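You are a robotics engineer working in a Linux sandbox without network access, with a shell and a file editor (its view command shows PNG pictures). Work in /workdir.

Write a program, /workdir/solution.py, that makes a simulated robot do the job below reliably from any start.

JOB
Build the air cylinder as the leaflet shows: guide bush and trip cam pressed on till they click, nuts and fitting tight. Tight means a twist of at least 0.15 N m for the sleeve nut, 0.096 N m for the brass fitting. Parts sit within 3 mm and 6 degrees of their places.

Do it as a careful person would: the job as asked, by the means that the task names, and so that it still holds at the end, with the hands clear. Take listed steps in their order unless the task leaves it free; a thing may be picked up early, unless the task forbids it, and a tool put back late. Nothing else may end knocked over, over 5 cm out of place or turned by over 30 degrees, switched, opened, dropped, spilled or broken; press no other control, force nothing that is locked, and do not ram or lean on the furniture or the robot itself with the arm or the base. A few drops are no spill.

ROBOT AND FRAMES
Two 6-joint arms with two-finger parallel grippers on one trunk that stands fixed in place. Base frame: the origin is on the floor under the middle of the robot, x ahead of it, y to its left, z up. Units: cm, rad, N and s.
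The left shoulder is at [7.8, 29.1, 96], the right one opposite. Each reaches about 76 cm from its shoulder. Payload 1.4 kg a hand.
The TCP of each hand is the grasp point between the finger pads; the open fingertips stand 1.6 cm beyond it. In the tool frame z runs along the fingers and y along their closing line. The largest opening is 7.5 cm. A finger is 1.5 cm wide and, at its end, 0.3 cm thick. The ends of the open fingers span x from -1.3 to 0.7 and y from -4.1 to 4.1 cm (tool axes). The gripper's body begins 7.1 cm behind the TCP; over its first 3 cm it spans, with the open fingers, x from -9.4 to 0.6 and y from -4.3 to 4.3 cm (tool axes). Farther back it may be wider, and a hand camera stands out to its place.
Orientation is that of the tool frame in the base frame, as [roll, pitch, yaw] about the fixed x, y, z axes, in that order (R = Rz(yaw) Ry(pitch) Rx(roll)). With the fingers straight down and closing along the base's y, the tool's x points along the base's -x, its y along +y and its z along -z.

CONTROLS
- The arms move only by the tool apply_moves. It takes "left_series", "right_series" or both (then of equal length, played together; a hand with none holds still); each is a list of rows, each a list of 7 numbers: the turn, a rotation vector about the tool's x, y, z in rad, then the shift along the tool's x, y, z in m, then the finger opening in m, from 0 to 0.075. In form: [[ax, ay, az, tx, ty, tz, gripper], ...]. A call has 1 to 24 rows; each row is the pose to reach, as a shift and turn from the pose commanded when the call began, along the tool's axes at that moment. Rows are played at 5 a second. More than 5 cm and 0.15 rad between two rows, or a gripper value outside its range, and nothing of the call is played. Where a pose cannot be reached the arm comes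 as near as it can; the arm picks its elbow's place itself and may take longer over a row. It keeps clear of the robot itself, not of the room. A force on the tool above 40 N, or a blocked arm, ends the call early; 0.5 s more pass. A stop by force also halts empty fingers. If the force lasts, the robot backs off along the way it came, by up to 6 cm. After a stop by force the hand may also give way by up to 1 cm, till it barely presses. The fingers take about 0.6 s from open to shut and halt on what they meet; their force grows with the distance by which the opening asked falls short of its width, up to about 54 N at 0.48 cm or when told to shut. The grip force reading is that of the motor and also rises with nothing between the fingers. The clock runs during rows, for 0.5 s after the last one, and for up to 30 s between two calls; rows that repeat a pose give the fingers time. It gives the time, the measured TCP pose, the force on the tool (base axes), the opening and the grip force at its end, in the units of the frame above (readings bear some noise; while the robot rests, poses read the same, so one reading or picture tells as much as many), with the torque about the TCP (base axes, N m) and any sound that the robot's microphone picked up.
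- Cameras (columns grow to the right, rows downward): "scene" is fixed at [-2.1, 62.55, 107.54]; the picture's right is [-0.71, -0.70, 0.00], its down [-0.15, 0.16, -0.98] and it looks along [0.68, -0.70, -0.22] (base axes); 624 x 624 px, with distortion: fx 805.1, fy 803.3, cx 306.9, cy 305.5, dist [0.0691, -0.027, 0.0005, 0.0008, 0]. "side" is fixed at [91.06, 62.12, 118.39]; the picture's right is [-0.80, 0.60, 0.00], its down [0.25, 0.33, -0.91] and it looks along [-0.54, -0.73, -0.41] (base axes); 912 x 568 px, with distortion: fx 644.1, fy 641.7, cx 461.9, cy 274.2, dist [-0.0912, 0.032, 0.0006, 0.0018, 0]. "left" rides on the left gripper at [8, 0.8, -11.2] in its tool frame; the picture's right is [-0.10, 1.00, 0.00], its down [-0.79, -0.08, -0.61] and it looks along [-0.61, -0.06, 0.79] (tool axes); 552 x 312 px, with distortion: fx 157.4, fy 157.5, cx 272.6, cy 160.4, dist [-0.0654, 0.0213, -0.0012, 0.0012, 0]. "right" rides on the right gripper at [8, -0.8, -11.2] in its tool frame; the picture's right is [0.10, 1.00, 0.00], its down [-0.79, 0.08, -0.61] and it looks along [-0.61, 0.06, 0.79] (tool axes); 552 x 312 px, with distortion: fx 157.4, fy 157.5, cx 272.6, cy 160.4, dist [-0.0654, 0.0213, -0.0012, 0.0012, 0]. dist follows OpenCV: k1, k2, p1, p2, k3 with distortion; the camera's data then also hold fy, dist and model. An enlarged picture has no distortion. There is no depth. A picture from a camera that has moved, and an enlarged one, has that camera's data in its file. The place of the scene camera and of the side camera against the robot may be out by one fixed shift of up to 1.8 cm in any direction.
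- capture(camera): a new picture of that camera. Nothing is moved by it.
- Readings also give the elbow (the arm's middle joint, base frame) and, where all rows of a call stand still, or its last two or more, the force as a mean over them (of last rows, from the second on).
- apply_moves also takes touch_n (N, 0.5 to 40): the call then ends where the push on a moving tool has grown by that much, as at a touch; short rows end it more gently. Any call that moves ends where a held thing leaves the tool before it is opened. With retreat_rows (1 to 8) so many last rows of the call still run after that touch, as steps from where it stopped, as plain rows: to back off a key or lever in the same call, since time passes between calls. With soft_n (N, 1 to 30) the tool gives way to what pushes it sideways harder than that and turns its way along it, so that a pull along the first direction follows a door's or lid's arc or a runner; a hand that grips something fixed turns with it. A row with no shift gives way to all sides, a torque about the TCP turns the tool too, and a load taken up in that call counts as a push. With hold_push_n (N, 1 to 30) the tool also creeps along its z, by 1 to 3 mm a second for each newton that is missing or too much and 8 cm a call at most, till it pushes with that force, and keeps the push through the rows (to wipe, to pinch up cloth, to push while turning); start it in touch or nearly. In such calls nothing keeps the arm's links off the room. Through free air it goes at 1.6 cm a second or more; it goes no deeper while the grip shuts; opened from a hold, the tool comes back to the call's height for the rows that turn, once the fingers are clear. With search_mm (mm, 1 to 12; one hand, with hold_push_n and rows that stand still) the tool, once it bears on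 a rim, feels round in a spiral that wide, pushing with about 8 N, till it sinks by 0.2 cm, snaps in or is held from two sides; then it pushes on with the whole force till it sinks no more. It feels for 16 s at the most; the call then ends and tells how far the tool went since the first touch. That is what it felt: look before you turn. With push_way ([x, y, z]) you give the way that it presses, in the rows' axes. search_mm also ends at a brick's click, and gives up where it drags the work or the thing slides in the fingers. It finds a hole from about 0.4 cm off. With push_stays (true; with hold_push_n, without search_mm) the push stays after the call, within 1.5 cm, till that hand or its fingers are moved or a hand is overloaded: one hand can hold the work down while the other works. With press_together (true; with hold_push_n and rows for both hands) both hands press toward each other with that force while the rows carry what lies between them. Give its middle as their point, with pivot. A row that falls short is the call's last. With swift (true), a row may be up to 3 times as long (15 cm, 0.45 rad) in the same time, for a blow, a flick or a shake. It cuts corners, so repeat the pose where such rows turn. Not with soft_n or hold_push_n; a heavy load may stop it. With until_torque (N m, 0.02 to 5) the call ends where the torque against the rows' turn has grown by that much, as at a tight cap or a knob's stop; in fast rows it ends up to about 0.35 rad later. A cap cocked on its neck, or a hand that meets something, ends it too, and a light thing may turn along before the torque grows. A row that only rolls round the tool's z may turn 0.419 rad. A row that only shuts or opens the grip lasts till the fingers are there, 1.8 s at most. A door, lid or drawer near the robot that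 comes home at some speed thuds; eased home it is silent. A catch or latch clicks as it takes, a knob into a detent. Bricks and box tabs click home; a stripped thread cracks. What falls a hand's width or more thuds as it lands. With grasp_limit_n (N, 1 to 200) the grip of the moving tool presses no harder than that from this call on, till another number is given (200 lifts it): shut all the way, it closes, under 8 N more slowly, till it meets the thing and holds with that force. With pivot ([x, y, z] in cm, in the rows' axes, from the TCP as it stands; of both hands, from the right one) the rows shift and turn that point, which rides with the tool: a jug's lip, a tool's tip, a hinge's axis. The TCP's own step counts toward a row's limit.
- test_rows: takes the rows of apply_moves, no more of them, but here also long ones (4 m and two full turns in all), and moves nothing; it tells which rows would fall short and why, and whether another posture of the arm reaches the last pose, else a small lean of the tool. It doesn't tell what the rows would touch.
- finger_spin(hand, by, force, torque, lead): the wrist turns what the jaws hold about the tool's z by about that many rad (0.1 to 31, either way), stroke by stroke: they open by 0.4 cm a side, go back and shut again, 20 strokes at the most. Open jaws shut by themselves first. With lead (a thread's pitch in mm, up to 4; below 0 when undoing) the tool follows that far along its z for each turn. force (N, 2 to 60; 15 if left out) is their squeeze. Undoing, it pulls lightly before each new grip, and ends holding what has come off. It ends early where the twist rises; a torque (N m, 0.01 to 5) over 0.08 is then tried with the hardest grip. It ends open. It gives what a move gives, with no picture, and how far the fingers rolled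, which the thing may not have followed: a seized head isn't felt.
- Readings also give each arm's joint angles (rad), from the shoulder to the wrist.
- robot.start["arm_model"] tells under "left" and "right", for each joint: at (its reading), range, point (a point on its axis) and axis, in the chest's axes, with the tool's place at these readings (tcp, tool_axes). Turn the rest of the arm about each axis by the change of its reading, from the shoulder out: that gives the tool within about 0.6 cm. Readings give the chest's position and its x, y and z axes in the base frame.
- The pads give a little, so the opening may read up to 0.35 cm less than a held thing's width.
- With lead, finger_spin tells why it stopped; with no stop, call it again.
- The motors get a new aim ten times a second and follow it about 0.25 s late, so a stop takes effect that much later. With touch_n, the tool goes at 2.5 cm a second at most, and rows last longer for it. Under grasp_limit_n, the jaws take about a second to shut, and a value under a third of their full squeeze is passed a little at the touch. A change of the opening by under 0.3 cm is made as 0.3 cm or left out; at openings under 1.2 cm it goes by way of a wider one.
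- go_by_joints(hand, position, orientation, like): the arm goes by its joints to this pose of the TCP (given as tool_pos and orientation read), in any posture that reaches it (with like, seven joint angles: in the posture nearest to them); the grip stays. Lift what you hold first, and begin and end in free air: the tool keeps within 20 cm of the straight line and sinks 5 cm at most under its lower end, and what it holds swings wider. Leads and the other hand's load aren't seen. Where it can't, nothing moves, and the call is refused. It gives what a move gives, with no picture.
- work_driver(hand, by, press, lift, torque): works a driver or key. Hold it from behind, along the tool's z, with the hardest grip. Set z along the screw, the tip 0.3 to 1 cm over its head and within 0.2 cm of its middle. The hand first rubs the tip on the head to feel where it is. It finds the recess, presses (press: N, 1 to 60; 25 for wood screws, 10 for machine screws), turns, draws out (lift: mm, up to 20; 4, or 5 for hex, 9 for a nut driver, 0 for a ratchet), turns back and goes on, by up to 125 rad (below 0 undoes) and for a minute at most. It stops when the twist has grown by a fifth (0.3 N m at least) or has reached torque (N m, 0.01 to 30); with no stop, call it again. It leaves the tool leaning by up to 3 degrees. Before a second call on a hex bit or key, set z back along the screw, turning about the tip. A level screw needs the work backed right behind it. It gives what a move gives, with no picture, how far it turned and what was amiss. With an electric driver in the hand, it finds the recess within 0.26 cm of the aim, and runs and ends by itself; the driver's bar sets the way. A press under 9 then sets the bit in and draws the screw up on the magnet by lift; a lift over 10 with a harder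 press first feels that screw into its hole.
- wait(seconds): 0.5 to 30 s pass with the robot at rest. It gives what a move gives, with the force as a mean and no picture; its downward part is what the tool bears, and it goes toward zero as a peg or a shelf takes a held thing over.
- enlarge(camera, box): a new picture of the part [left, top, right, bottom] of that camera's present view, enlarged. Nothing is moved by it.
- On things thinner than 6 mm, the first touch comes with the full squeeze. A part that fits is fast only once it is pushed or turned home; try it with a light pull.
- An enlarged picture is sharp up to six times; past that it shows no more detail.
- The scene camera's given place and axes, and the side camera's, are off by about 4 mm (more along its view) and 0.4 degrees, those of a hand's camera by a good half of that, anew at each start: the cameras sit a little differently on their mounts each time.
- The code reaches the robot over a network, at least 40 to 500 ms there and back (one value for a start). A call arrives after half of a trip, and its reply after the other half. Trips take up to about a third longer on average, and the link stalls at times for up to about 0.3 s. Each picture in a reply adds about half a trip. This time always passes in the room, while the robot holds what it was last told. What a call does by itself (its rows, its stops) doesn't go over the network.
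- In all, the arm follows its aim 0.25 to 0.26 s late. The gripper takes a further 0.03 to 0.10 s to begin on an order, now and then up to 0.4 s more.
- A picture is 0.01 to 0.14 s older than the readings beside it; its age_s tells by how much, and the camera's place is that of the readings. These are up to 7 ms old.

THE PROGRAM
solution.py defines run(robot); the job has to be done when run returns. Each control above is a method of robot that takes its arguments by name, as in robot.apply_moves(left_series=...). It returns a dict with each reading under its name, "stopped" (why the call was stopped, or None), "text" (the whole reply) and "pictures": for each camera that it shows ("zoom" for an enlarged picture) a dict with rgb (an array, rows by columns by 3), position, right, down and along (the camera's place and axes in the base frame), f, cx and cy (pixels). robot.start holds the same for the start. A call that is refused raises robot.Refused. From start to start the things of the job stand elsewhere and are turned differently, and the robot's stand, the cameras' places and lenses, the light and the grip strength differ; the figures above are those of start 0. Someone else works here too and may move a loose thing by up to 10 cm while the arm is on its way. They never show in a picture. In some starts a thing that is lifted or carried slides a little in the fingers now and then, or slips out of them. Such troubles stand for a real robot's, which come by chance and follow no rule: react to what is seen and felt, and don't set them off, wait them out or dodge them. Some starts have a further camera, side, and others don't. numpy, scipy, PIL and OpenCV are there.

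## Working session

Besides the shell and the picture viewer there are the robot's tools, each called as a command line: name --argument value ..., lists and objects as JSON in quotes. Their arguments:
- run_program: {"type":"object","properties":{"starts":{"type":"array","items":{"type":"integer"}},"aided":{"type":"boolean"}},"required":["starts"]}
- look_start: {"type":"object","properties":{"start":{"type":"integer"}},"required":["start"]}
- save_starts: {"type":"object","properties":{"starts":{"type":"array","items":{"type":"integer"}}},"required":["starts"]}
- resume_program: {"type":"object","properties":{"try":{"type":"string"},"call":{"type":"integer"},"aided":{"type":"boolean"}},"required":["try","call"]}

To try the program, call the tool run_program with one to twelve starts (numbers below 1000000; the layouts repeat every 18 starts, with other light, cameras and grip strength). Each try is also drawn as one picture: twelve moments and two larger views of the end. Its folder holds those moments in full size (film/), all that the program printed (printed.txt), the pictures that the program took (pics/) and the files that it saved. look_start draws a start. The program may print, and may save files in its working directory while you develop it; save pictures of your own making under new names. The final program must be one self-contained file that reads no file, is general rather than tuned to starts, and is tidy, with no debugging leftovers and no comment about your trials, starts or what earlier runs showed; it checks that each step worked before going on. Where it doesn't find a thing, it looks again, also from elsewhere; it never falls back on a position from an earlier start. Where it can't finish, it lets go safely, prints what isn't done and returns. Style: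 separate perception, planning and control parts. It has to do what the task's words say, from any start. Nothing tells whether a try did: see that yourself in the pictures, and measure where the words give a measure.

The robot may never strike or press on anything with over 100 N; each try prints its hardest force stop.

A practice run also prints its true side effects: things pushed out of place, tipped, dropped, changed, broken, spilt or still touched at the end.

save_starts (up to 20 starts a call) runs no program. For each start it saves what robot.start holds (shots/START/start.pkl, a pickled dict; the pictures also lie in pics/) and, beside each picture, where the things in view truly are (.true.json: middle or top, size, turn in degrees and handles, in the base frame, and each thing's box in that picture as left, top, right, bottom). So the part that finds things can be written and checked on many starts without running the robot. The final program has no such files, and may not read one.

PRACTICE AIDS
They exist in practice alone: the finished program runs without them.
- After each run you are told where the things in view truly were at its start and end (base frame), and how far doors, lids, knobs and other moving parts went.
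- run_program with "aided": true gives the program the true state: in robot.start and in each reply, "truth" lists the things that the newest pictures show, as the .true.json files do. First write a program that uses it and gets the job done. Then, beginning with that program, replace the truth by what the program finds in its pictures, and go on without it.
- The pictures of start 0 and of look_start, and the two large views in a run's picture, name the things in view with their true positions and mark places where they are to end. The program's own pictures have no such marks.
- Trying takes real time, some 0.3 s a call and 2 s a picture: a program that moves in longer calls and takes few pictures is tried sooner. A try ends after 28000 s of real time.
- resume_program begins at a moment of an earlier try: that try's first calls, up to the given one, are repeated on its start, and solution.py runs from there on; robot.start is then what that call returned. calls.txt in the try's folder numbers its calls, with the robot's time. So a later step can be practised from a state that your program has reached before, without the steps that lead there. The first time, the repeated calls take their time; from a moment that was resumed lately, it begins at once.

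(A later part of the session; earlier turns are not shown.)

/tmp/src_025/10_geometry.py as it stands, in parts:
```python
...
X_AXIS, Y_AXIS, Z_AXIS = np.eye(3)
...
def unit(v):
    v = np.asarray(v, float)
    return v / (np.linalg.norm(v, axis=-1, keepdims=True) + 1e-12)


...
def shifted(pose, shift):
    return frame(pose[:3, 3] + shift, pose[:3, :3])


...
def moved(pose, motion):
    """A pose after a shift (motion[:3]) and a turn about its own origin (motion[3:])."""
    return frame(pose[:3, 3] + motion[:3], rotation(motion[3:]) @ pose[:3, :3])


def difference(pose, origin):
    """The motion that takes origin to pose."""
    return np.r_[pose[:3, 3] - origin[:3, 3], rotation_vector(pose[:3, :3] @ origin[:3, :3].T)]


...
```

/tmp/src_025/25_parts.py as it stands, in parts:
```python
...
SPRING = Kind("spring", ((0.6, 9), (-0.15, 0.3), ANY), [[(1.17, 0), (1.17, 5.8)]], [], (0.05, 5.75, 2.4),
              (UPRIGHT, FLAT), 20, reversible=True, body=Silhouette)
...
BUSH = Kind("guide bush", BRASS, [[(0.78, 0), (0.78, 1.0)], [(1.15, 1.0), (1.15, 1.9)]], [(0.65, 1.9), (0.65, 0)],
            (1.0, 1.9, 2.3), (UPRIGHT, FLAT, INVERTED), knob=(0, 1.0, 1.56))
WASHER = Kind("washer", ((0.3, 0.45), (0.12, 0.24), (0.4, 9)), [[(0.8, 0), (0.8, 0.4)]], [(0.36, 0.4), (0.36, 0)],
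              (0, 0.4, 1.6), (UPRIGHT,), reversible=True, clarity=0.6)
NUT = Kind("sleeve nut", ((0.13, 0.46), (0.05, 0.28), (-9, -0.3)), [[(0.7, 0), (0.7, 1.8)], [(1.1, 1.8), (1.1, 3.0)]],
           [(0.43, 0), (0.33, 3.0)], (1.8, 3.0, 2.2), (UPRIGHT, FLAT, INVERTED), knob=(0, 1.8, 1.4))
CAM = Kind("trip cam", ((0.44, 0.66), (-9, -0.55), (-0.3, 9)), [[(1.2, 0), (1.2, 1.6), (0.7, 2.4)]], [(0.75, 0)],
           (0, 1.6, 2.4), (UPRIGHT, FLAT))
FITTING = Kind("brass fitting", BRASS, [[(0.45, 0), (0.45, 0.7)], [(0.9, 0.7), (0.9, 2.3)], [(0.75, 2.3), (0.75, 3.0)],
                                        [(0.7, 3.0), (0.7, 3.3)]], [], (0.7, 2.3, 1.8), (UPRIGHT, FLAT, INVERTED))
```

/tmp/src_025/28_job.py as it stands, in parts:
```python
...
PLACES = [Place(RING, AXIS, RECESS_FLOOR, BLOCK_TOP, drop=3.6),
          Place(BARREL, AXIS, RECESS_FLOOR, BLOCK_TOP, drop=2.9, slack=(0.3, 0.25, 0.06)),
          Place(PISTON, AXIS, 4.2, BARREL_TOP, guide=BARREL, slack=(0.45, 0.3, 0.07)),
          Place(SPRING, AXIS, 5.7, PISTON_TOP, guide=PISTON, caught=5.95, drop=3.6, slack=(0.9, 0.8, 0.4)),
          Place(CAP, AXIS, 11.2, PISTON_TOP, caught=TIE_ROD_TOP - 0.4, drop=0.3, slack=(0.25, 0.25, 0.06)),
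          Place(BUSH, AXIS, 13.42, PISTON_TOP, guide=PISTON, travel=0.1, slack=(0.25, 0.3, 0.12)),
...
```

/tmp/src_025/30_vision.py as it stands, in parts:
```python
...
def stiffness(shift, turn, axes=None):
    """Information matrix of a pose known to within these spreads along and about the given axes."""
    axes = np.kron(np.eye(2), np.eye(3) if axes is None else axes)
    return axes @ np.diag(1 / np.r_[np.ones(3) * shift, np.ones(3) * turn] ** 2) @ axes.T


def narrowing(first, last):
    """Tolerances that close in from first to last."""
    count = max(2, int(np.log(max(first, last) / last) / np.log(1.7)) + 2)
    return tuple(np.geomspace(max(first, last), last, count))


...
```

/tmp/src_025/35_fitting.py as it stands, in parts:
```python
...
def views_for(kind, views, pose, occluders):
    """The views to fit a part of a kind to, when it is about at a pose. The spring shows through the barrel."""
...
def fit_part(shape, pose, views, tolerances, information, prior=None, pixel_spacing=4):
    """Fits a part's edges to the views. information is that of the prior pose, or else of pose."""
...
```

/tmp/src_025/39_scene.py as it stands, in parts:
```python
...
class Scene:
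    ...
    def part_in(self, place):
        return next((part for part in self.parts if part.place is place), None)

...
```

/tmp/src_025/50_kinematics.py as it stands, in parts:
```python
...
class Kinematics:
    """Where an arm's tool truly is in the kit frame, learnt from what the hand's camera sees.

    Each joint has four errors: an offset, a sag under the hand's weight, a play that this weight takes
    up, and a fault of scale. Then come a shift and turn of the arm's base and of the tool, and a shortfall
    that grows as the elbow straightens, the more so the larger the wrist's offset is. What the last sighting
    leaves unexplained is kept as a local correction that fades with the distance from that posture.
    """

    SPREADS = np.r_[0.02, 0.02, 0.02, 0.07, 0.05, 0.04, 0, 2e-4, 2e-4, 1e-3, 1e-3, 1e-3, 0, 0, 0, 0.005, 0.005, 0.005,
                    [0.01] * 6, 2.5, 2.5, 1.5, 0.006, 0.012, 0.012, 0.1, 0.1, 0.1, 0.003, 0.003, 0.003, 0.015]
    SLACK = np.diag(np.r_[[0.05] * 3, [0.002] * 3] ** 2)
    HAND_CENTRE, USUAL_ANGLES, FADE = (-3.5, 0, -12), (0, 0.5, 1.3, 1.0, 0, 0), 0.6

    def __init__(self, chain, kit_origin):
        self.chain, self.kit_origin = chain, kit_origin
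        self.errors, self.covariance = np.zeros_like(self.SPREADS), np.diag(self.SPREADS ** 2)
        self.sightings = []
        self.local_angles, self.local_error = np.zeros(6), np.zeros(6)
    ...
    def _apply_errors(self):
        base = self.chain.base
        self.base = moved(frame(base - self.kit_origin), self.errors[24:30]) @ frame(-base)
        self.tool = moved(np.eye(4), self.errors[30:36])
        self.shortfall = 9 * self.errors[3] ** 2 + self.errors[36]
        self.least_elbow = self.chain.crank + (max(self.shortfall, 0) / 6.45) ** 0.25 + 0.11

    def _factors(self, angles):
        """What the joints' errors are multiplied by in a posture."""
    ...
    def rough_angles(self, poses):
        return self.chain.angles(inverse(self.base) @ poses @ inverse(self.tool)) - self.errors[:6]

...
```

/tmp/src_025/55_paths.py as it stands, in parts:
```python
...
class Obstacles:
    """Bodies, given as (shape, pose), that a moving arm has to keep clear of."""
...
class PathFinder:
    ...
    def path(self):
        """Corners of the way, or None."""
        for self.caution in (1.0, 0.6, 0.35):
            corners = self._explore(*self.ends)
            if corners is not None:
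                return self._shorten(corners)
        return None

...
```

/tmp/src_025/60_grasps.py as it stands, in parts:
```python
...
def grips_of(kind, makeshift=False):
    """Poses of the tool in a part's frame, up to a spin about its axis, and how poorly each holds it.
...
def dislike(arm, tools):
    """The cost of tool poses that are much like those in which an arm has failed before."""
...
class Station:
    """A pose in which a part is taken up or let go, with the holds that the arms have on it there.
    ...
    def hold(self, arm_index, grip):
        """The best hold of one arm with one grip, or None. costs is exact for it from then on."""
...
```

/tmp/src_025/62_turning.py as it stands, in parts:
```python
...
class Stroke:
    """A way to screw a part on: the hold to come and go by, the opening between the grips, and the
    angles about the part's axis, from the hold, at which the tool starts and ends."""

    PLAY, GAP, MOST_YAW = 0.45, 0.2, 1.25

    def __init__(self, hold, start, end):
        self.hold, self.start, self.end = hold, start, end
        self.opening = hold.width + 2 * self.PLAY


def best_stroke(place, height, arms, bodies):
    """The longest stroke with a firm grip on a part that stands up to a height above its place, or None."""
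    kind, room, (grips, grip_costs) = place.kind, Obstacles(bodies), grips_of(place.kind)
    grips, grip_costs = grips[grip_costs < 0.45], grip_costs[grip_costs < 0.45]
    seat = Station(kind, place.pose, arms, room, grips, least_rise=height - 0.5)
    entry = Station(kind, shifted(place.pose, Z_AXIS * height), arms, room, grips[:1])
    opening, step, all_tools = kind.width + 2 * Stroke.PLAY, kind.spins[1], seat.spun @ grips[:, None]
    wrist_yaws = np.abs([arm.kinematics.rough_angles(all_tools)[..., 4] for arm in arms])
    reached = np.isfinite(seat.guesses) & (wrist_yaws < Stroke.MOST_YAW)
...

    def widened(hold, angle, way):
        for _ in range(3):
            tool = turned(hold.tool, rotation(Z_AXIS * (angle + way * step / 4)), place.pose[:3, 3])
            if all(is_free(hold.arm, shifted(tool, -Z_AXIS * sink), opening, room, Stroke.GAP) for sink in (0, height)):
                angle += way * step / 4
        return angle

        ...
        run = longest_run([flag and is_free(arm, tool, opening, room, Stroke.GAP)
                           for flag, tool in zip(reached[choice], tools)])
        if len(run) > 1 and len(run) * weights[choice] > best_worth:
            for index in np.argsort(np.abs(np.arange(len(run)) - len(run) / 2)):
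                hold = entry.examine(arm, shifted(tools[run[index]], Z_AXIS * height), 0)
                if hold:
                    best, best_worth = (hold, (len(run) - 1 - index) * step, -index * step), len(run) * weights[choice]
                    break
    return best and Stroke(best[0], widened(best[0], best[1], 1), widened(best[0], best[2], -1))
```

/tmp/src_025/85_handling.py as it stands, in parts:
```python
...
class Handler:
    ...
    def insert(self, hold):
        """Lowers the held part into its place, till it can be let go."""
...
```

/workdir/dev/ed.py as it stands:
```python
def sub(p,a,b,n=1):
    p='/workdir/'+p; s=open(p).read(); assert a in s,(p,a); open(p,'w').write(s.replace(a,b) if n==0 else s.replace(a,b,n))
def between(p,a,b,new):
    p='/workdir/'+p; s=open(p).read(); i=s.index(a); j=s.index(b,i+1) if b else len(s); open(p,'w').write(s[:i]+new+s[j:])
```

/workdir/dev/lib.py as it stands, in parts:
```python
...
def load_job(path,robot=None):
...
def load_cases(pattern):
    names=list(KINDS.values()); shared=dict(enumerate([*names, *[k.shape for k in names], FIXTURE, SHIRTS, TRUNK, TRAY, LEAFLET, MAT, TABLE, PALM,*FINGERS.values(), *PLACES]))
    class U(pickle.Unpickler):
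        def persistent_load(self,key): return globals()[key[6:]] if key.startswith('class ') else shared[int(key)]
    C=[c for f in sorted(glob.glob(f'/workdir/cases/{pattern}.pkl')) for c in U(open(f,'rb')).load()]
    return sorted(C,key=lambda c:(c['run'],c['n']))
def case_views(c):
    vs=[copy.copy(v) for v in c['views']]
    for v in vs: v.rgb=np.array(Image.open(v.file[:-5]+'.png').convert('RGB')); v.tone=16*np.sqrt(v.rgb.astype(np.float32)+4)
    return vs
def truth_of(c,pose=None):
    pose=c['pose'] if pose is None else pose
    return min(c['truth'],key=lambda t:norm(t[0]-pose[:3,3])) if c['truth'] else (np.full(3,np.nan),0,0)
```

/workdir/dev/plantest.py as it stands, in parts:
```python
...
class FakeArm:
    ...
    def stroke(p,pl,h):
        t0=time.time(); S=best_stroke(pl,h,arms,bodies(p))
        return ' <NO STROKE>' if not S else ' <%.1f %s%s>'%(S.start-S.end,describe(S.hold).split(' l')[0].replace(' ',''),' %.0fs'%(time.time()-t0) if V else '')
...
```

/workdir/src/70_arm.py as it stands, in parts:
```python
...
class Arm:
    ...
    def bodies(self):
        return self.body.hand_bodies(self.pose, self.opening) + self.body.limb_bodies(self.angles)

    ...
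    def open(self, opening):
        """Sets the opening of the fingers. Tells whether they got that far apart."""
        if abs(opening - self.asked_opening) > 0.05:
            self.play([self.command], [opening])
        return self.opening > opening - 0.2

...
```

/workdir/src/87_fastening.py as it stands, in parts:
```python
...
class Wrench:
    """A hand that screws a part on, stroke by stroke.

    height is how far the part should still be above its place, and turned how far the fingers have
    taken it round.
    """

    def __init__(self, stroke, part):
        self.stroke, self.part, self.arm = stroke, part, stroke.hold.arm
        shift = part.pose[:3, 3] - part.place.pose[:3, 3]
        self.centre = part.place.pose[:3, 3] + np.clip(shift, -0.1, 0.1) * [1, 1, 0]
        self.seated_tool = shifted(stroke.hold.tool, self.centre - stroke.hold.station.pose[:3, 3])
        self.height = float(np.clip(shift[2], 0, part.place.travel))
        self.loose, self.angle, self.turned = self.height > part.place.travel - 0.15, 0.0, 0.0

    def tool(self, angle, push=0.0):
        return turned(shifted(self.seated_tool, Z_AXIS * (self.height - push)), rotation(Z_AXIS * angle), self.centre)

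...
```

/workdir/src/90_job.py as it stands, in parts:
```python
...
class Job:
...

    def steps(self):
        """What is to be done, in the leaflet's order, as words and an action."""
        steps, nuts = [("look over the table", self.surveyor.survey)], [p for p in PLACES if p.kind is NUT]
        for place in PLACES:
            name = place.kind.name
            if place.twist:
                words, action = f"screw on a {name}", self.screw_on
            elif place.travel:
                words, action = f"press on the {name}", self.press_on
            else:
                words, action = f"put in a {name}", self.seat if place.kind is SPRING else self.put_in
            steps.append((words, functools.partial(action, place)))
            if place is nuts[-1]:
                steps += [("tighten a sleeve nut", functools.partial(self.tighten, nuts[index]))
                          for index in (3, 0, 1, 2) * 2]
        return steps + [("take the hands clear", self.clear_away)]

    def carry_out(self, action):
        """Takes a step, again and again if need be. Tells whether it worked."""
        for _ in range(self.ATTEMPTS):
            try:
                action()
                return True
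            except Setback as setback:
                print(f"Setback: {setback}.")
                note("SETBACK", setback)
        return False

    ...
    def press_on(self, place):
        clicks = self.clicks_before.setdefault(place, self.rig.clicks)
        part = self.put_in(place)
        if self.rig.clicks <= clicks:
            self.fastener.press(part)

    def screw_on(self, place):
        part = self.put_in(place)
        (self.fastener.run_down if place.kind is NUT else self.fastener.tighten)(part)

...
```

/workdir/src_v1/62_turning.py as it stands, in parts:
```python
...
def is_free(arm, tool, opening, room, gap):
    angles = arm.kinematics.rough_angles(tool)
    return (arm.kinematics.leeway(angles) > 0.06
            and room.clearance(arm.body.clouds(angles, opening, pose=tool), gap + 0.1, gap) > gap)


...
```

```bash
cd /workdir && export OMP_NUM_THREADS=1 OPENBLAS_NUM_THREADS=1 && python3 - <<'E'
import sys; sys.path.insert(0,'dev')
from ed import *
sub('src/87_fastening.py','''    taken it round.
    """

''','''    taken it round.
    """

    STRAY = 0.5

''')
sub('src/50_kinematics.py','''** 0.25 + 0.11
''','''** 0.25 + 0.11
        self.steady_elbow = self.chain.crank + np.sqrt(abs(self.errors[3]) / 0.2)
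''')
sub('src/50_kinematics.py','''    leaves unexplained is kept as a local correction that fades with the distance from that posture.
''','''    leaves unexplained is kept as a local correction that fades with the distance from that posture.

    The arm is of no use with its elbow straighter than least_elbow, and short of steady_elbow it
    strays while it grips something fixed.
''')
between('src/62_turning.py','def best_stroke(','    def widened','''def best_stroke(place, height, arms, bodies, steady=True):
    """The longest stroke with a firm grip on a part that stands up to a height above its place, or None.

    Postures in which an arm isn't steady are used only where the stroke would else be very short.
    """
    kind, room, (grips, grip_costs) = place.kind, Obstacles(bodies), grips_of(place.kind)
    grips, grip_costs = grips[grip_costs < 0.45], grip_costs[grip_costs < 0.45]
    seat = Station(kind, place.pose, arms, room, grips, least_rise=height - 0.5)
    entry = Station(kind, shifted(place.pose, Z_AXIS * height), arms, room, grips[:1])
    opening, step, all_tools = kind.width + 2 * Stroke.PLAY, kind.spins[1], seat.spun @ grips[:, None]

    def suits(arm, tools):
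        angles = arm.kinematics.rough_angles(tools)
        return (np.abs(angles[..., 4]) < Stroke.MOST_YAW) & (angles[..., 2] > steady * arm.kinematics.steady_elbow)

    reached = np.isfinite(seat.guesses) & np.array([suits(arm, all_tools) for arm in arms])
    weights = np.array([1 / (1 + grip_costs + 0.5 * dislike(arm, all_tools).max(1)) for arm in arms])

''')
sub('src/62_turning.py','''            if all(is_free(hold.arm, shifted(tool, -Z_AXIS * sink), opening, room, Stroke.GAP) for sink in (0, height)):
                angle += way * step / 4
''','''            if suits(hold.arm, tool) and all(is_free(hold.arm, shifted(tool, -Z_AXIS * sink), opening, room, Stroke.GAP)
                                             for sink in (0, height)):
                angle += way * step / 4
''')
sub('src/62_turning.py','''    return best and Stroke(best[0], widened(best[0], best[1], 1), widened(best[0], best[2], -1))''',
'''    stroke = best and Stroke(best[0], widened(best[0], best[1], 1), widened(best[0], best[2], -1))
    if steady and (not stroke or stroke.start - stroke.end < Stroke.SHORT):
        return best_stroke(place, height, arms, bodies, False) or stroke
    return stroke''')
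sub('src/62_turning.py','PLAY, GAP, MOST_YAW = 0.45, 0.2, 1.25','PLAY, GAP, MOST_YAW, SHORT = 0.45, 0.2, 1.25, 0.6')
between('src/90_job.py','    def steps(self):','    def carry_out','''    def steps(self):
        """What is to be done, in the leaflet's order, as words and an action."""
        steps, nuts = [("look over the table", self.surveyor.survey)], [p for p in PLACES if p.kind is NUT]
        for place in PLACES:
            name = place.kind.name
            if place.twist:
                words, action = f"screw on a {name}", self.screw_on
            elif place.travel:
                words, action = f"press on the {name}", self.press_on
            else:
                words, action = f"put in a {name}", self.seat if place.kind is SPRING else self.put_in
            steps.append((words, functools.partial(action, place)))
            if place is nuts[-1]:
                steps += [("tighten a sleeve nut", functools.partial(self.tighten, nuts[index]))
                          for index in (3, 0, 1, 2) * 2]
        return steps + [("take the hands clear", self.clear_away)]

''')
E
cat > /tmp/st.py <<'E'
exec(open('/workdir/dev/lib.py').read())
def desc(s): return s and '%s t%d %.2f'%(s.hold.arm.side[0],np.degrees(np.arccos(-s.hold.tool[2,2])),s.start-s.end)
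for d in ['025_start56','024_start45','024_start47','024_start48','024_start49','024_start36']:
    job=load_job(glob.glob('/workdir/runs/'+d+'/state_15_*.pkl')[0]); job=job[0] if isinstance(job,tuple) else job
    for a in job.rig.arms:
        k=a.kinematics; k.errors=np.r_[k.errors,0][:37]; k._apply_errors(); a.shunned=[]
    for dl in (None,-0.11):
        if dl:
            for a in job.rig.arms: a.kinematics.steady_elbow=a.chain.crank+np.sqrt(0.11/0.2)
        out=[]; t=time.time()
        for place in [p for p in PLACES if p.twist]:
            part=job.scene.part_in(place); bodies=job.scene.bodies(part) if part else job.scene.bodies()
            out.append(desc(best_stroke(place,0.15,job.rig.arms,bodies)))
        print(d,dl,[round(a.kinematics.steady_elbow-0.24,2) for a in job.rig.arms],out,'%.0fs'%(time.time()-t),flush=True)
E
python3 /tmp/st.py
```

```text
025_start56 None [np.float64(0.76), np.float64(0.31)] ['r t50 1.18', 'l t50 1.05', 'l t59 1.83', 'r t70 2.16', 'r t59 1.24'] 3s
025_start56 -0.11 [np.float64(0.74), np.float64(0.74)] ['r t50 0.79', 'l t50 1.05', 'l t59 1.83', 'r t80 1.70', 'r t59 1.18'] 3s
024_start45 None [np.float64(0.62), np.float64(0.59)] ['r t29 1.83', 'r t40 1.44', 'l t50 2.09', 'r t20 2.62', 'r t59 1.37'] 5s
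024_start45 -0.11 [np.float64(0.74), np.float64(0.74)] ['r t40 1.44', 'l t50 1.24', 'l t40 1.83', 'r t40 2.55', 'r t59 1.37'] 4s
024_start47 None [np.float64(0.57), np.float64(0.43)] ['r t40 1.37', 'l t50 0.98', 'l t50 1.96', 'r t40 2.29', 'r t59 1.05'] 3s
024_start47 -0.11 [np.float64(0.74), np.float64(0.74)] ['r t50 1.24', 'l t50 0.65', 'l t70 1.64', 'r t40 2.09', 'r t59 0.98'] 3s
024_start48 None [np.float64(0.49), np.float64(0.37)] ['l t40 1.77', 'l t50 1.24', 'l t40 2.23', 'r t40 2.23', 'r t59 1.24'] 3s
024_start48 -0.11 [np.float64(0.74), np.float64(0.74)] ['r t50 1.18', 'l t50 1.18', 'l t40 2.09', 'r t50 1.90', 'r t59 1.18'] 2s
024_start49 None [np.float64(0.29), np.float64(0.45)] ['r t50 1.18', 'r t40 1.11', 'l t90 1.57', 'r t50 1.83', 'r t59 0.98'] 3s
024_start49 -0.11 [np.float64(0.74), np.float64(0.74)] ['r t50 1.05', 'r t40 0.92', 'l t90 1.57', 'r t40 1.83', 'r t59 0.92'] 2s
024_start36 None [np.float64(0.1), np.float64(0.32)] ['r t50 0.85', 'l t50 0.92', 'l t59 1.83', 'r t59 1.83', 'r t59 1.05'] 3s
024_start36 -0.11 [np.float64(0.74), np.float64(0.74)] ['r t50 0.85', 'l t50 0.92', 'l t70 1.64', 'r t70 1.64', 'r t59 0.92'] 4s
```

```bash
cd /workdir && export OMP_NUM_THREADS=1 OPENBLAS_NUM_THREADS=1 && python3 - <<'E'
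import sys; sys.path.insert(0,'dev')
from ed import *
sub('src/90_job.py','''                          for index in (3, 0, 1, 2) * 2]
        return''','''                          for index in (3, 0, 1, 2) * 2]
            if place in (nuts[-1], PLACES[-1]):
                steps.append(("press home again what has popped out", self.press_again))
        return''')
sub('src/90_job.py','''    def screw_on(self, place):''','''    def press_again(self):
        """Presses the part that clicked last home again, if it has since been heard to pop out."""
        self.press_on(list(self.clicks_before)[-1])

    def screw_on(self, place):''')
E
(python3 dev/replay.py '025_start5[67]:1,2,3,5,6,7,8,9,10,12,13,14,23,24' '025_start6[0489]:5,6,7,9,11,12,13,14,23,24' '025_start[78][01]:5,6,7,9,11,12,13,14,23,24' > /tmp/replay25.log 2>&1; tail -3 /tmp/replay25.log; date)
```

```text
Still running in the background as job /tmp/bash_jobs.1000/3c140e05c334 (pid 14930).
```

```bash
cd /workdir && wc -l /tmp/replay25.log; cat src/37_finding.py src/39_scene.py; sed -n 1,75p src/20_kit.py
```

```text
61 /tmp/replay25.log


def mat_colour(views):
    """The logarithm of the mat's colour in views of one camera, or None where they show little of it."""
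    xs, ys = np.meshgrid(np.arange(*MAT_X) + 0.5, np.arange(*MAT_Y) + 0.5)
    points, colours = np.c_[xs.ravel(), ys.ravel(), np.zeros(xs.size)], []
    for view in views:
        pixels = view.project(points)
        colours.append(sample(view.rgb, pixels[None])[0][view.shows(pixels)].astype(float))
    colours = np.log(np.vstack(colours) + 6)
    colours = colours[(colours[:, 1] - colours[:, 0] > 0.15) & (colours[:, 1] - colours[:, 2] > -0.02)]
    return np.median(colours, 0) if len(colours) > 20 else None


def tint_of(colours, reference):
    """Redness, blueness and brightness of colours against a reference."""
    red, green, blue = np.moveaxis(np.log(colours.astype(np.float32) + 6) - reference.astype(np.float32), -1, 0)
    return np.stack([red - green, blue - green, green], -1)


class ColourVolume:
    """For a grid of places over the table: how well the views agree that they have a part's colour."""

    STEP = 0.45

    def __init__(self, views, low, high, solids):
        self.low, self.shape = np.array(low, float), np.ceil(np.subtract(high, low) / self.STEP).astype(int)
        points = self.low + np.indices(self.shape).reshape(3, -1).T * self.STEP
        self.open = points[:, 2] > floor_under(points) + 0.1
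        self.points, self.groups = points, []
        self.fill(solids)
        references = {camera: mat_colour([view for view in views if view.camera == camera])
                      for camera in {view.camera for view in views}}
        for eye in {tuple(view.eye) for view in views if references[view.camera] is not None}:
            group = sorted((view for view in views if tuple(view.eye) == eye), key=lambda view: view.focal[0])
            colours, seen = np.zeros((len(points), 3), np.uint8), np.zeros(len(points), bool)
            for view in group:
                pixels = view.project(points)
                shown = np.flatnonzero(view.shows(pixels))
                column, row = (pixels[shown] + 0.5).astype(int).T
                colours[shown], seen[shown] = cv2.blur(view.rgb, (3, 3))[row, column] if view.focal[0] > 300 else view.rgb[row, column], True
            self.groups.append((group[0], tint_of(colours, references[group[0].camera]), seen))

    def fill(self, bodies, margin=0.15):
        """Rules out the places within bodies."""
        for shape, pose in bodies:
            for hull in shape.hulls:
                corners = transform(pose, hull.corners)
                first = np.clip((corners.min(0) - margin - self.low) // self.STEP, 0, self.shape).astype(int)
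                last = np.clip((corners.max(0) + margin - self.low) // self.STEP + 1, 0, self.shape).astype(int)
                near = np.arange(len(self.open)).reshape(self.shape)[tuple(map(slice, first, last))].ravel()
                self.open[near[hull.distance(transform(inverse(pose), self.points[near])) < margin]] = False

    def agreement(self, kind, bodies):
        """For each place the share of the views that see a part's colour there, squared; and as much
        for those places alone whose colour the bodies behind them cannot account for."""
        matches = np.array([seen & ((tints >= kind.tint[:, 0]) & (tints <= kind.tint[:, 1])).all(1)
                            for _, tints, seen in self.groups])
        likely = np.flatnonzero(self.open & (matches.sum(0) >= max(2, len(matches) // 3)))
        agreement, witnesses = np.zeros((2, len(self.points)), np.float32)
        clear = np.array([seen[likely] for _, _, seen in self.groups])
        for shown, (view, _, _) in zip(clear, self.groups):
            shown[shown] = ~hidden_by([*view.blockers, *bodies], self.points[likely[shown]], view.eye)
        agreement[likely] = ((matches[:, likely] & clear).sum(0) / (clear.sum(0) + 0.6)) ** 2
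        for match, (view, _, _) in zip(matches, self.groups):
            which = np.flatnonzero(match & (agreement > 0.25))
            behind = view.eye + (self.points[which] - view.eye) * view.eye[2] / (view.eye[2] - self.points[which, 2:])
            witnesses[which] += not kind.grey or (
                ~hidden_by([*view.blockers, *bodies], behind, view.eye, -0.3) & (TABLE.distance(behind - Z_AXIS) < 0))
        return agreement.reshape(self.shape), agreement * (witnesses >= 2)

    def look_up(self, values, points):
        cells = ((points - self.low) / self.STEP + 0.5).astype(np.int32)
        inside = ((cells >= 0) & (cells < self.shape)).all(-1)
        return np.where(inside, values.take(cells @ np.array(values.strides, np.int32) // values.itemsize, mode="clip"), 0)


def floor_under(points):
    """Height of the table, the mat or the base plate under points."""
    x, y = points[..., 0], points[..., 1]
    on_mat = (x > MAT_X[0]) & (x < MAT_X[1]) & (np.abs(y) < MAT_Y[1])
    return np.where((np.abs(x) < PLATE[0]) & (np.abs(y) < PLATE[1]), PLATE[2], np.where(on_mat, 0, TABLE_Z))


def height_over_floor(kind, pose):
    points = placed(pose, kind.clouds)[0][0][:3].T
    return float((points[:, 2] - floor_under(points)).min())


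def on_floor(kind, pose):
    return shifted(pose, -Z_AXIS * height_over_floor(kind, pose))


class PartFinder:
    """Finds loose parts: by their colour where they may be, and by their edges how they lie.

    It looks for them on the table, or else perched anywhere on the cylinder.
    """

    LEAST_MERIT, SURE_MERIT = 0.6, 0.85
    OVER_TABLE, ROUND_CYLINDER = ((-25.5, -33, -0.55), (32, 38, 13)), ((-6, -10, 1.65), (6, 6, 21))

    def __init__(self, views, bodies, perched=False):
        self.views, self.bodies, self.perched, self.random = views, list(bodies), perched, np.random.default_rng(0)
        self.volume = ColourVolume(views, *(self.ROUND_CYLINDER if perched else self.OVER_TABLE), bodies)

    def find(self, kind, count):
        """The poses of up to so many parts of a kind. Later searches take them as known."""
        (agreement, seeds), found, poses = self.volume.agreement(kind, self.bodies), [], []
        seeds = agreement.ravel() if self.perched else seeds
        proposals = self.propose(kind, agreement, seeds) if seeds.any() else []
        proposals = [pose for pose, score in proposals if score > 0.4 * proposals[0][1]]
        while proposals and len(found) < count + 16 and sum(merit > self.SURE_MERIT for _, merit in found) < count:
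            near = [norm(transform(pose, kind.heart) - transform(proposals[0], kind.heart)) < 2.0 for pose in proposals]
            found.append(self.confirm(kind, agreement, list(itertools.compress(proposals, near))))
            proposals = [pose for pose, done in zip(proposals, near) if not done]
        note("find", kind.name, self.perched, trace_found(self, found))
        for pose, merit in sorted(found, key=lambda entry: -entry[1]):
            apart = all(norm(pose[:3, 3] - other[:3, 3]) > 1.5 for other in poses)
            if merit > self.LEAST_MERIT and len(poses) < count and apart:
                poses.append(pose)
                self.bodies.append((kind.shape, pose))
                self.volume.fill(self.bodies[-1:], 0.35)
        return poses

    def hover(self, kind, pose):
        """How far a pose is above where the part would lie."""
        return 0.0 if self.perched else height_over_floor(kind, pose)

    def filling(self, kind, agreement, places, axes):
        """How much more of its colour there is within a part than round it, for many poses."""
        inner, outer = (self.volume.look_up(agreement, places[:, None] + probes @ axes.transpose(0, 2, 1)).mean(1)
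                        for probes in (kind.core, kind.shell))
        return inner - outer

    def propose(self, kind, agreement, seeds):
        """Poses on the table in which a part would fill a patch of its colour, with their scores."""
        random, feet = self.random, kind.corners[::1 + len(kind.corners) // 40]

        def rate(places, axes):
            if not self.perched:
                lowest = places[:, None] + feet @ axes.transpose(0, 2, 1)
                places = places + Z_AXIS * (floor_under(lowest) - lowest[..., 2]).max(1)[:, None]
            return places, self.filling(kind, agreement, places, axes)

        weights, count, tries = seeds.astype(float) ** 2, int(4000 * kind.radius), 12
        tilts = np.where(random.random(count) < 0.6, random.choice(kind.rests, count), np.arccos(random.uniform(-1, 1, count)))
        axes = Rotation.from_euler("ZYZ", np.c_[random.uniform(0, 7, count), tilts, random.uniform(0, 7, count)]).as_matrix()
        places, scores = rate(self.volume.points[random.choice(len(weights), count, p=weights / weights.sum())]
                              - np.einsum("nij,nj->ni", axes, random.choice(kind.core, count)), axes)
        best = distinct(kind, places, axes, scores, 150)
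        places, axes, scores = places[best], axes[best], scores[best]
        for spread in (0.5, 0.5, 0.35, 0.25, 0.15) if best else ():
            turns = random.normal(size=(len(places) * tries, 3)) * spread * (0.6 / kind.radius if kind.radius > 3 else 0)
            new_axes = Rotation.from_rotvec(turns).as_matrix() @ axes.repeat(tries, 0)
            new_places, new_scores = rate(places.repeat(tries, 0) + random.normal(size=turns.shape) * spread, new_axes)
            pick = new_scores.reshape(-1, tries).argmax(1) + np.arange(len(places)) * tries
            better = new_scores[pick] > scores
            for old, new in ((places, new_places), (axes, new_axes), (scores, new_scores)):
                old[better] = new[pick][better]
        return [(frame(places[i], axes[i]), scores[i]) for i in distinct(kind, places, axes, scores, 120)]

    def confirm(self, kind, agreement, poses):
        """The best pose that a fit from about these poses leads to, and its merit."""
        def merit(fit):
            filling = self.filling(kind, agreement, fit.pose[None, :3, 3], fit.pose[None, :3, :3])[0]
            return (fit.share / kind.clarity * min(1, fit.expected / 60) * np.clip(filling / 0.3, 0, 1) ** 0.5
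                    * (1 - 0.4 * np.clip((abs(self.hover(kind, fit.pose)) - 0.1) / 0.5, 0, 1)))

        def rough(start):
            heart = frame(kind.heart)
            start = fit_part(kind.bulk, start @ heart, views[:5], (0.7, 0.45, 0.25), loose, pixel_spacing=6)
            if kind.heart.any():
                return fit_part(kind.shape, start.pose @ inverse(heart), views[:5], (1.0, 0.5, 0.25), loose, pixel_spacing=8)
            return start

        def polish(starts):
            return max((fit_part(kind.shape, fit.pose, views, (0.3, 0.2, 0.12, 0.07), loose)
                        for fit in sorted(map(rough, starts), key=merit)[-2:]), key=merit)

        centre, loose = transform(poses[0], kind.heart), stiffness(0.6, 0.35)
        views = views_for(kind, self.views, frame(centre, poses[0][:3, :3]), self.bodies)
        resting = [rotation(Z_AXIS * azimuth) @ rotation(Y_AXIS * rest) for rest in kind.rests
                   for azimuth in (kind.SPINS[::3] if 0 < rest < np.pi else [0] if kind.round else kind.SPINS[:6])]
        best = polish(poses[:5] + [frame(centre - axes @ kind.heart, axes) for axes in resting])
        for attempt in range(4):
            if merit(best) < 0.35 or (attempt > 0 and merit(best) > self.SURE_MERIT):
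                break
            flips = [best.pose @ frame(2 * kind.heart + Z_AXIS * shift, rotation(X_AXIS * np.pi))
                     for shift in (-1, -0.5, 0, 0.5, 1)]
            nudges = [moved(best.pose, self.random.normal(size=6) * np.repeat([0.4, 0.7 / kind.radius], 3)) for _ in range(6)]
            nudges.append(shifted(best.pose, -Z_AXIS * self.hover(kind, best.pose)))
            best = max(best, polish(nudges if attempt else flips), key=merit)
        return best.pose, merit(best)


def distinct(kind, places, axes, scores, most):
    """Indices of the best poses, leaving out those much like a better one."""
    chosen, scores, hearts = [], scores.copy(), places + axes @ kind.heart
    while len(chosen) < most and scores.max(initial=0) > 0:
        best = int(np.argmax(scores))
        chosen.append(best)
        near = np.linalg.norm(hearts - hearts[best], axis=1) < 1.5
        likeness = axes[:, :, 2] @ axes[best, :, 2]
        scores[near] *= 0.93
        scores[near & ((np.abs(likeness) if kind.reversible else likeness) > 0.87)] = 0
    return chosen


# =============================================================================================
# Perception: what is known of the scene
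# =============================================================================================

class Part:
    """One part of the kit. Its pose is None while it is held or lost, its place None while it is loose.

    An inspected pose was seen from close by, a doubted one was not borne out, and a fast part is pressed
    or screwed on. It is counted how often the part was dropped, not seen where it should be, searched
    for in vain and let go in its place.
    """

    def __init__(self, kind, pose=None):
        self.kind, self.pose, self.place = kind, pose, None
        self.inspected = self.doubted = self.fast = False
        self.losses = self.misses = self.vain_searches = self.insertions = 0


class Scene:
    """The things round the robot."""

    SEARCH_ORDER = (RING, SPRING, CAP, CAM, FITTING, BUSH, NUT, BARREL, PISTON, WASHER)

    def __init__(self):
        self.room = [(FIXTURE, np.eye(4)), (SHIRTS, np.eye(4))]
        pegs = iter(WASHER_PEGS)
        self.parts = [Part(place.kind, WASHER.standing(*next(pegs), PEG_TOP) if place.kind is WASHER else None)
                      for place in PLACES]

    def loose(self):
        return [part for part in self.parts if part.place is None]

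    def needs_search(self):
        return any(part.doubted or (part.pose is None and part.vain_searches < 2) for part in self.loose())

    def part_in(self, place):
        return next((part for part in self.parts if part.place is place), None)

    def bodies(self, *without):
        return self.room + [(part.kind.shape, part.pose) for part in self.parts
                            if part.pose is not None and part not in without]

    def landmarks_and_occluders(self):
        landmarks = [(part.kind.shape, part.pose) for part in self.parts if part.place and part.kind in (CAP, BARREL)]
        known = [FIXTURE, *(shape for shape, _ in landmarks)]
        return dict(landmarks=landmarks, occluders=[body for body in self.bodies() if body[0] not in known])

    def guide_to(self, place):
        return next((part for part in self.parts if part.kind is place.guide), None)

    def guide_offset(self, place, height):
        """How far the part that guides another one to a place is off the cylinder's axis, at about a height."""
        guide = self.guide_to(place)
        if not guide:
            return np.zeros(3)
        along = np.clip(height - guide.pose[2, 3], -guide.kind.height / 2, guide.kind.height / 2)
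        return np.clip(transform(guide.pose, Z_AXIS * along * guide.pose[2, 2]), -0.3, 0.3) * [1, 1, 0]

    def locate(self, part, poses, views, shift, turn):
        """Fits a part to views, from near one of some poses. Gives its pose and the merit of that.

        A single view leaves the depth in doubt. So a part that seems to have just missed a place is also
        tried in it, and one that seems sunk into the floor is tried on it.
        """
        kind, others = part.kind, self.bodies(part)
        pose, merit = likeliest(kind, poses, views, others, shift, turn)
        for place in (place for place in PLACES if place.kind is kind and self.part_in(place) in (None, part)):
            if place.is_near(pose) and place.misfit(pose) > 0.8 and kind is not SPRING:
                inside = [given for given in poses if place.misfit(given) < 0.8][:2] + [place.rest]
                rival, rival_merit = likeliest(kind, inside, views, others, 0.08, 0.02)
                note("rival", "%.2f against %.2f" % (rival_merit, merit), "misfit %.2f against %.2f" % (place.misfit(rival), place.misfit(pose)))
                if rival_merit > merit - 0.12 and place.misfit(rival) < min(1, place.misfit(pose)):
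                    pose, merit = rival, rival_merit
        if 0.08 < -height_over_floor(kind, pose) < 0.6:
            fit, raised_merit = refit(kind, on_floor(kind, pose), views, others, (0.25, 0.25, 0.01), 0.05)
            note("raised", "%.2f against %.2f" % (raised_merit, merit), height_over_floor(kind, pose), height_over_floor(kind, fit.pose))
            pose = fit.pose if raised_merit > merit - 0.12 else pose
        return on_floor(kind, pose) if 0 < -height_over_floor(kind, pose) < 0.6 else pose, merit

    def update(self, views):
        """Checks the loose parts against views of the whole table, and finds those that are lost or have moved."""
        def in_doubt(part):
            if part.doubted or part.pose is None:
                return True
            fit, merit = refit(part.kind, part.pose, views, self.bodies(part), 0.2, 0.08)
            note("check", part.kind.name, "merit %.2f n %d" % (merit, fit.expected), fit.pose[:3, 3])
            return 0 < merit < 0.5 and fit.expected > 40

        doubted = list(filter(in_doubt, self.loose()))
        finder = PartFinder(views, self.bodies(*doubted))
        for kind in sorted({part.kind for part in doubted}, key=self.SEARCH_ORDER.index):
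            parts = [part for part in doubted if part.kind is kind]
            poses = finder.find(kind, len(parts))
            if len(poses) < len(parts) and any(part.losses or part.insertions for part in parts):
                poses += PartFinder(views, finder.bodies, perched=True).find(kind, len(parts) - len(poses))
            poses += [part.pose for part in parts if part.pose is not None
                      and all(norm(part.pose[:3, 3] - pose[:3, 3]) > 1.5 for pose in poses)]
            for part, pose in zip(parts, itertools.chain(poses, itertools.repeat(None))):
                part.pose, part.inspected, part.doubted = pose, False, False
                part.vain_searches = part.vain_searches + 1 if pose is None else 0

# =============================================================================================
# The kit: dimensions of the mat, the fixture and the parts
# =============================================================================================

MAT_X, MAT_Y, TABLE_Z, TABLE_FRONT = (-20.0, 13.0), (-28.0, 28.0), -0.8, -23.8
WASHER_PEGS, PEG_TOP = [(-12.5, y) for y in (7.8, 2.6, -2.6, -7.8)], 0.9
BUSH_HOLDER, FITTING_HOLDER = (-13.5, 22.5), (1.5, -15.0)
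PRINTED_CIRCLES = ([(7, 22.5, 2.145), (5, 15, 1.475), (-2.5, 22.5, 2.47), (*BUSH_HOLDER, 1.42),
                    (-14, 15, 1.872), (*FITTING_HOLDER, 1.365), (1.5, -22, 1.475)]
                   + [(x, y, 1.365) for x in (-6.5, -13.5) for y in (-15, -22)]
                   + [(x, y, 1.075) for x, y in WASHER_PEGS])
PRINTED_SQUARE, PRINT_Z, PRINT_WIDTH = (-5.0, 15.0, 3.172), 0.02, 0.11
TIE_RODS = [(x, y) for x in (2.2, -2.2) for y in (2.2, -2.2)]
PLATE, TIE_ROD_TOP, BLOCK_TOP, RECESS_FLOOR = (4.7, 9.1, 1.42), 14.7, 3.8, 3.2
PORT, PORT_TOP = (0.0, -6.4), 3.14


def printed_pattern():
    pattern = Shape()
    pattern.rims = [(x, y, r, PRINT_Z) for x, y, r in PRINTED_CIRCLES]
    x, y, half = PRINTED_SQUARE
    corners = [(x + a * half, y + b * half, PRINT_Z) for a, b in ((-1, -1), (1, -1), (1, 1), (-1, 1))]
    pattern.lines = [(corners[i], corners[i - 1]) for i in range(4)]
    return pattern


def fixture_shape():
    """The base with its tie rods, and the pegs and holders that stand on the mat."""
    shape = Shape().add_box((-4.7, 4.7), (-9.1, 9.1), (0, 1.42), edges=False)
    shape.add_box((-2.9, 2.9), (-2.9, 2.9), (1.42, BLOCK_TOP), bevel=0.1).add_rims([(2.39, BLOCK_TOP)])
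    shape.add_box((-1.4, 1.4), (-7.8, -2.9), (1.42, PORT_TOP)).add_rims([(0.56, PORT_TOP)], PORT)
    for at in TIE_RODS:
        shape.add_round([(0.29, BLOCK_TOP), (0.29, TIE_ROD_TOP - 0.14), (0.17, TIE_ROD_TOP)], at, sides=10)
    for x, y in itertools.product((-1, 1), repeat=2):
        shape.add_box(sorted((3.4 * x, 5.7 * x)), sorted((7.9 * y, 10.1 * y)), (0, 1.0), edges=False)
    for at in WASHER_PEGS:
        shape.add_round([(0.56, 0), (0.56, PEG_TOP)], at, sides=10)
        shape.add_round([(0.29, PEG_TOP), (0.29, 1.55)], at, edges=False, sides=6)
    shape.add_round([(1.15, 0), (1.15, 1.0)], BUSH_HOLDER)
    shape.add_round([(1.05, 0), (1.05, 0.75)], FITTING_HOLDER)
    return shape


def tray_shape():
    """The tray with its heap of cloths; the origin is at the middle of the wall that faces the mat."""
    tray = Shape().add_box((-22.6, 22.6), (0, 30), (TABLE_Z, 5.2), edges=False)
    tray.add_hull([(x, y, 5.2) for x in (-22, 22) for y in (2.5, 29)] + [(x, y, 15) for x in (-18, 18) for y in (10, 25)])
    tray.lines = [((-20, y, 5.2), (20, y, 5.2)) for y in (0, 30)] + [((x, 3, 5.2), (x, 27, 5.2)) for x in (-22.6, 22.6)]
    return tray


def leaflet_shape():
    """The leaflet on its stand; the origin is at the middle of its lower edge."""
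    corners = [(0, -21, -0.5), (0, 21, -0.5), (14.5, 21, 25.7), (14.5, -21, 25.7)]
    leaflet = Shape().add_hull(corners + [(x, y, TABLE_Z) for x in (0, 17) for y in (-21, 21)])
    leaflet.lines = [(corners[i], corners[i - 1]) for i in range(4)]
    return leaflet


PATTERN, FIXTURE, TRAY, LEAFLET = printed_pattern(), fixture_shape(), tray_shape(), leaflet_shape()
MAT = Shape().add_box(MAT_X, MAT_Y, (TABLE_Z, 0))
TABLE = Shape().add_box((TABLE_FRONT, 45), (-65, 68), (-4, TABLE_Z), edges=False)
SHIRTS = Shape().add_box((-22, 15), (-61, -30), (TABLE_Z, 3.6), edges=False)


def trunk_shape():
    """The robot's own body, in the base frame."""
    trunk = Shape().add_box((-7, 16.3), (-43, 43), (79.4, 85.7)).add_box((-6, 5), (-5, 5), (85.7, 170), edges=False)
    for side in (-1, 1):
        trunk.add_round([(4.0, 85.7), (4.0, 101)], (7.8, 29.1 * side), edges=False, sides=10)
    return trunk


TRUNK = trunk_shape()
```

```bash
cd /workdir && export OMP_NUM_THREADS=1 OPENBLAS_NUM_THREADS=1 && cat > /tmp/held.py <<'E'
exec(open('/workdir/dev/lib.py').read())
C=[c for c in load_cases('02[35]_start*') if c['who']=='held' and np.max(c['shift'])==0.25]
print(len(C))
def cands(c,views):
    """many candidate fits: (tag, fit)"""
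    kind,pose=c['kind'],c['pose']; information=stiffness(c['shift'],c['turn'],c['axes'])
    views=views_for(kind,views,pose,c['occluders'])
    tol=narrowing(min(0.6,1.5*np.max(c['shift'])+0.5*np.max(c['turn'])*kind.radius),0.05)
    out=[('wide',fit_part(kind.shape,pose,views,tol,information)),('narrow',fit_part(kind.shape,pose,views,narrowing(0.15,0.05),information)),
         ('stiff',fit_part(kind.shape,pose,views,narrowing(0.15,0.05),information*9))]
    scatter,random=np.linalg.cholesky(np.linalg.inv(information)),np.random.default_rng(0)
    for i in range(10):
        out.append(('r',fit_part(kind.shape,moved(pose,1.5*scatter@random.normal(size=6)),views,tol,information,pose)))
    res=[]
    for t,f in out:
        m=difference(f.pose,pose); res.append((t,f.pose,f.share/kind.clarity*min(1,f.expected/60),m@information@m))
    return res,len(views)
def job(i):
    c=C[i]; vs=case_views(c); hand=[v for v in vs if v.camera==c['side']]
    return dict(i=i,run=c['run'],n=c['n'],kind=c['kind'].name,foot=c['kind'].foot,pose=c['pose'],fit=c['fit'],merit=c['merit'],truth=truth_of(c),hand=cands(c,hand),all=cands(c,vs) if len(vs)>len(hand) else None,
      endon=abs(unit(c['pose'][:3,3]-hand[0].eye)@c['pose'][:3,2]))
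import multiprocessing as mp
idx=[i for i,c in enumerate(C) if c['kind'] in (NUT,FITTING,BUSH,CAM,WASHER)]
print(len(idx))
with mp.Pool(2) as p: R=p.map(job,idx,4)
pickle.dump(R,open('/tmp/held.pkl','wb'))
E
time timeout 500 python3 /tmp/held.py
```

```text
100
83
real	1m5.379s
user	2m0.679s
sys	0m1.529s
```

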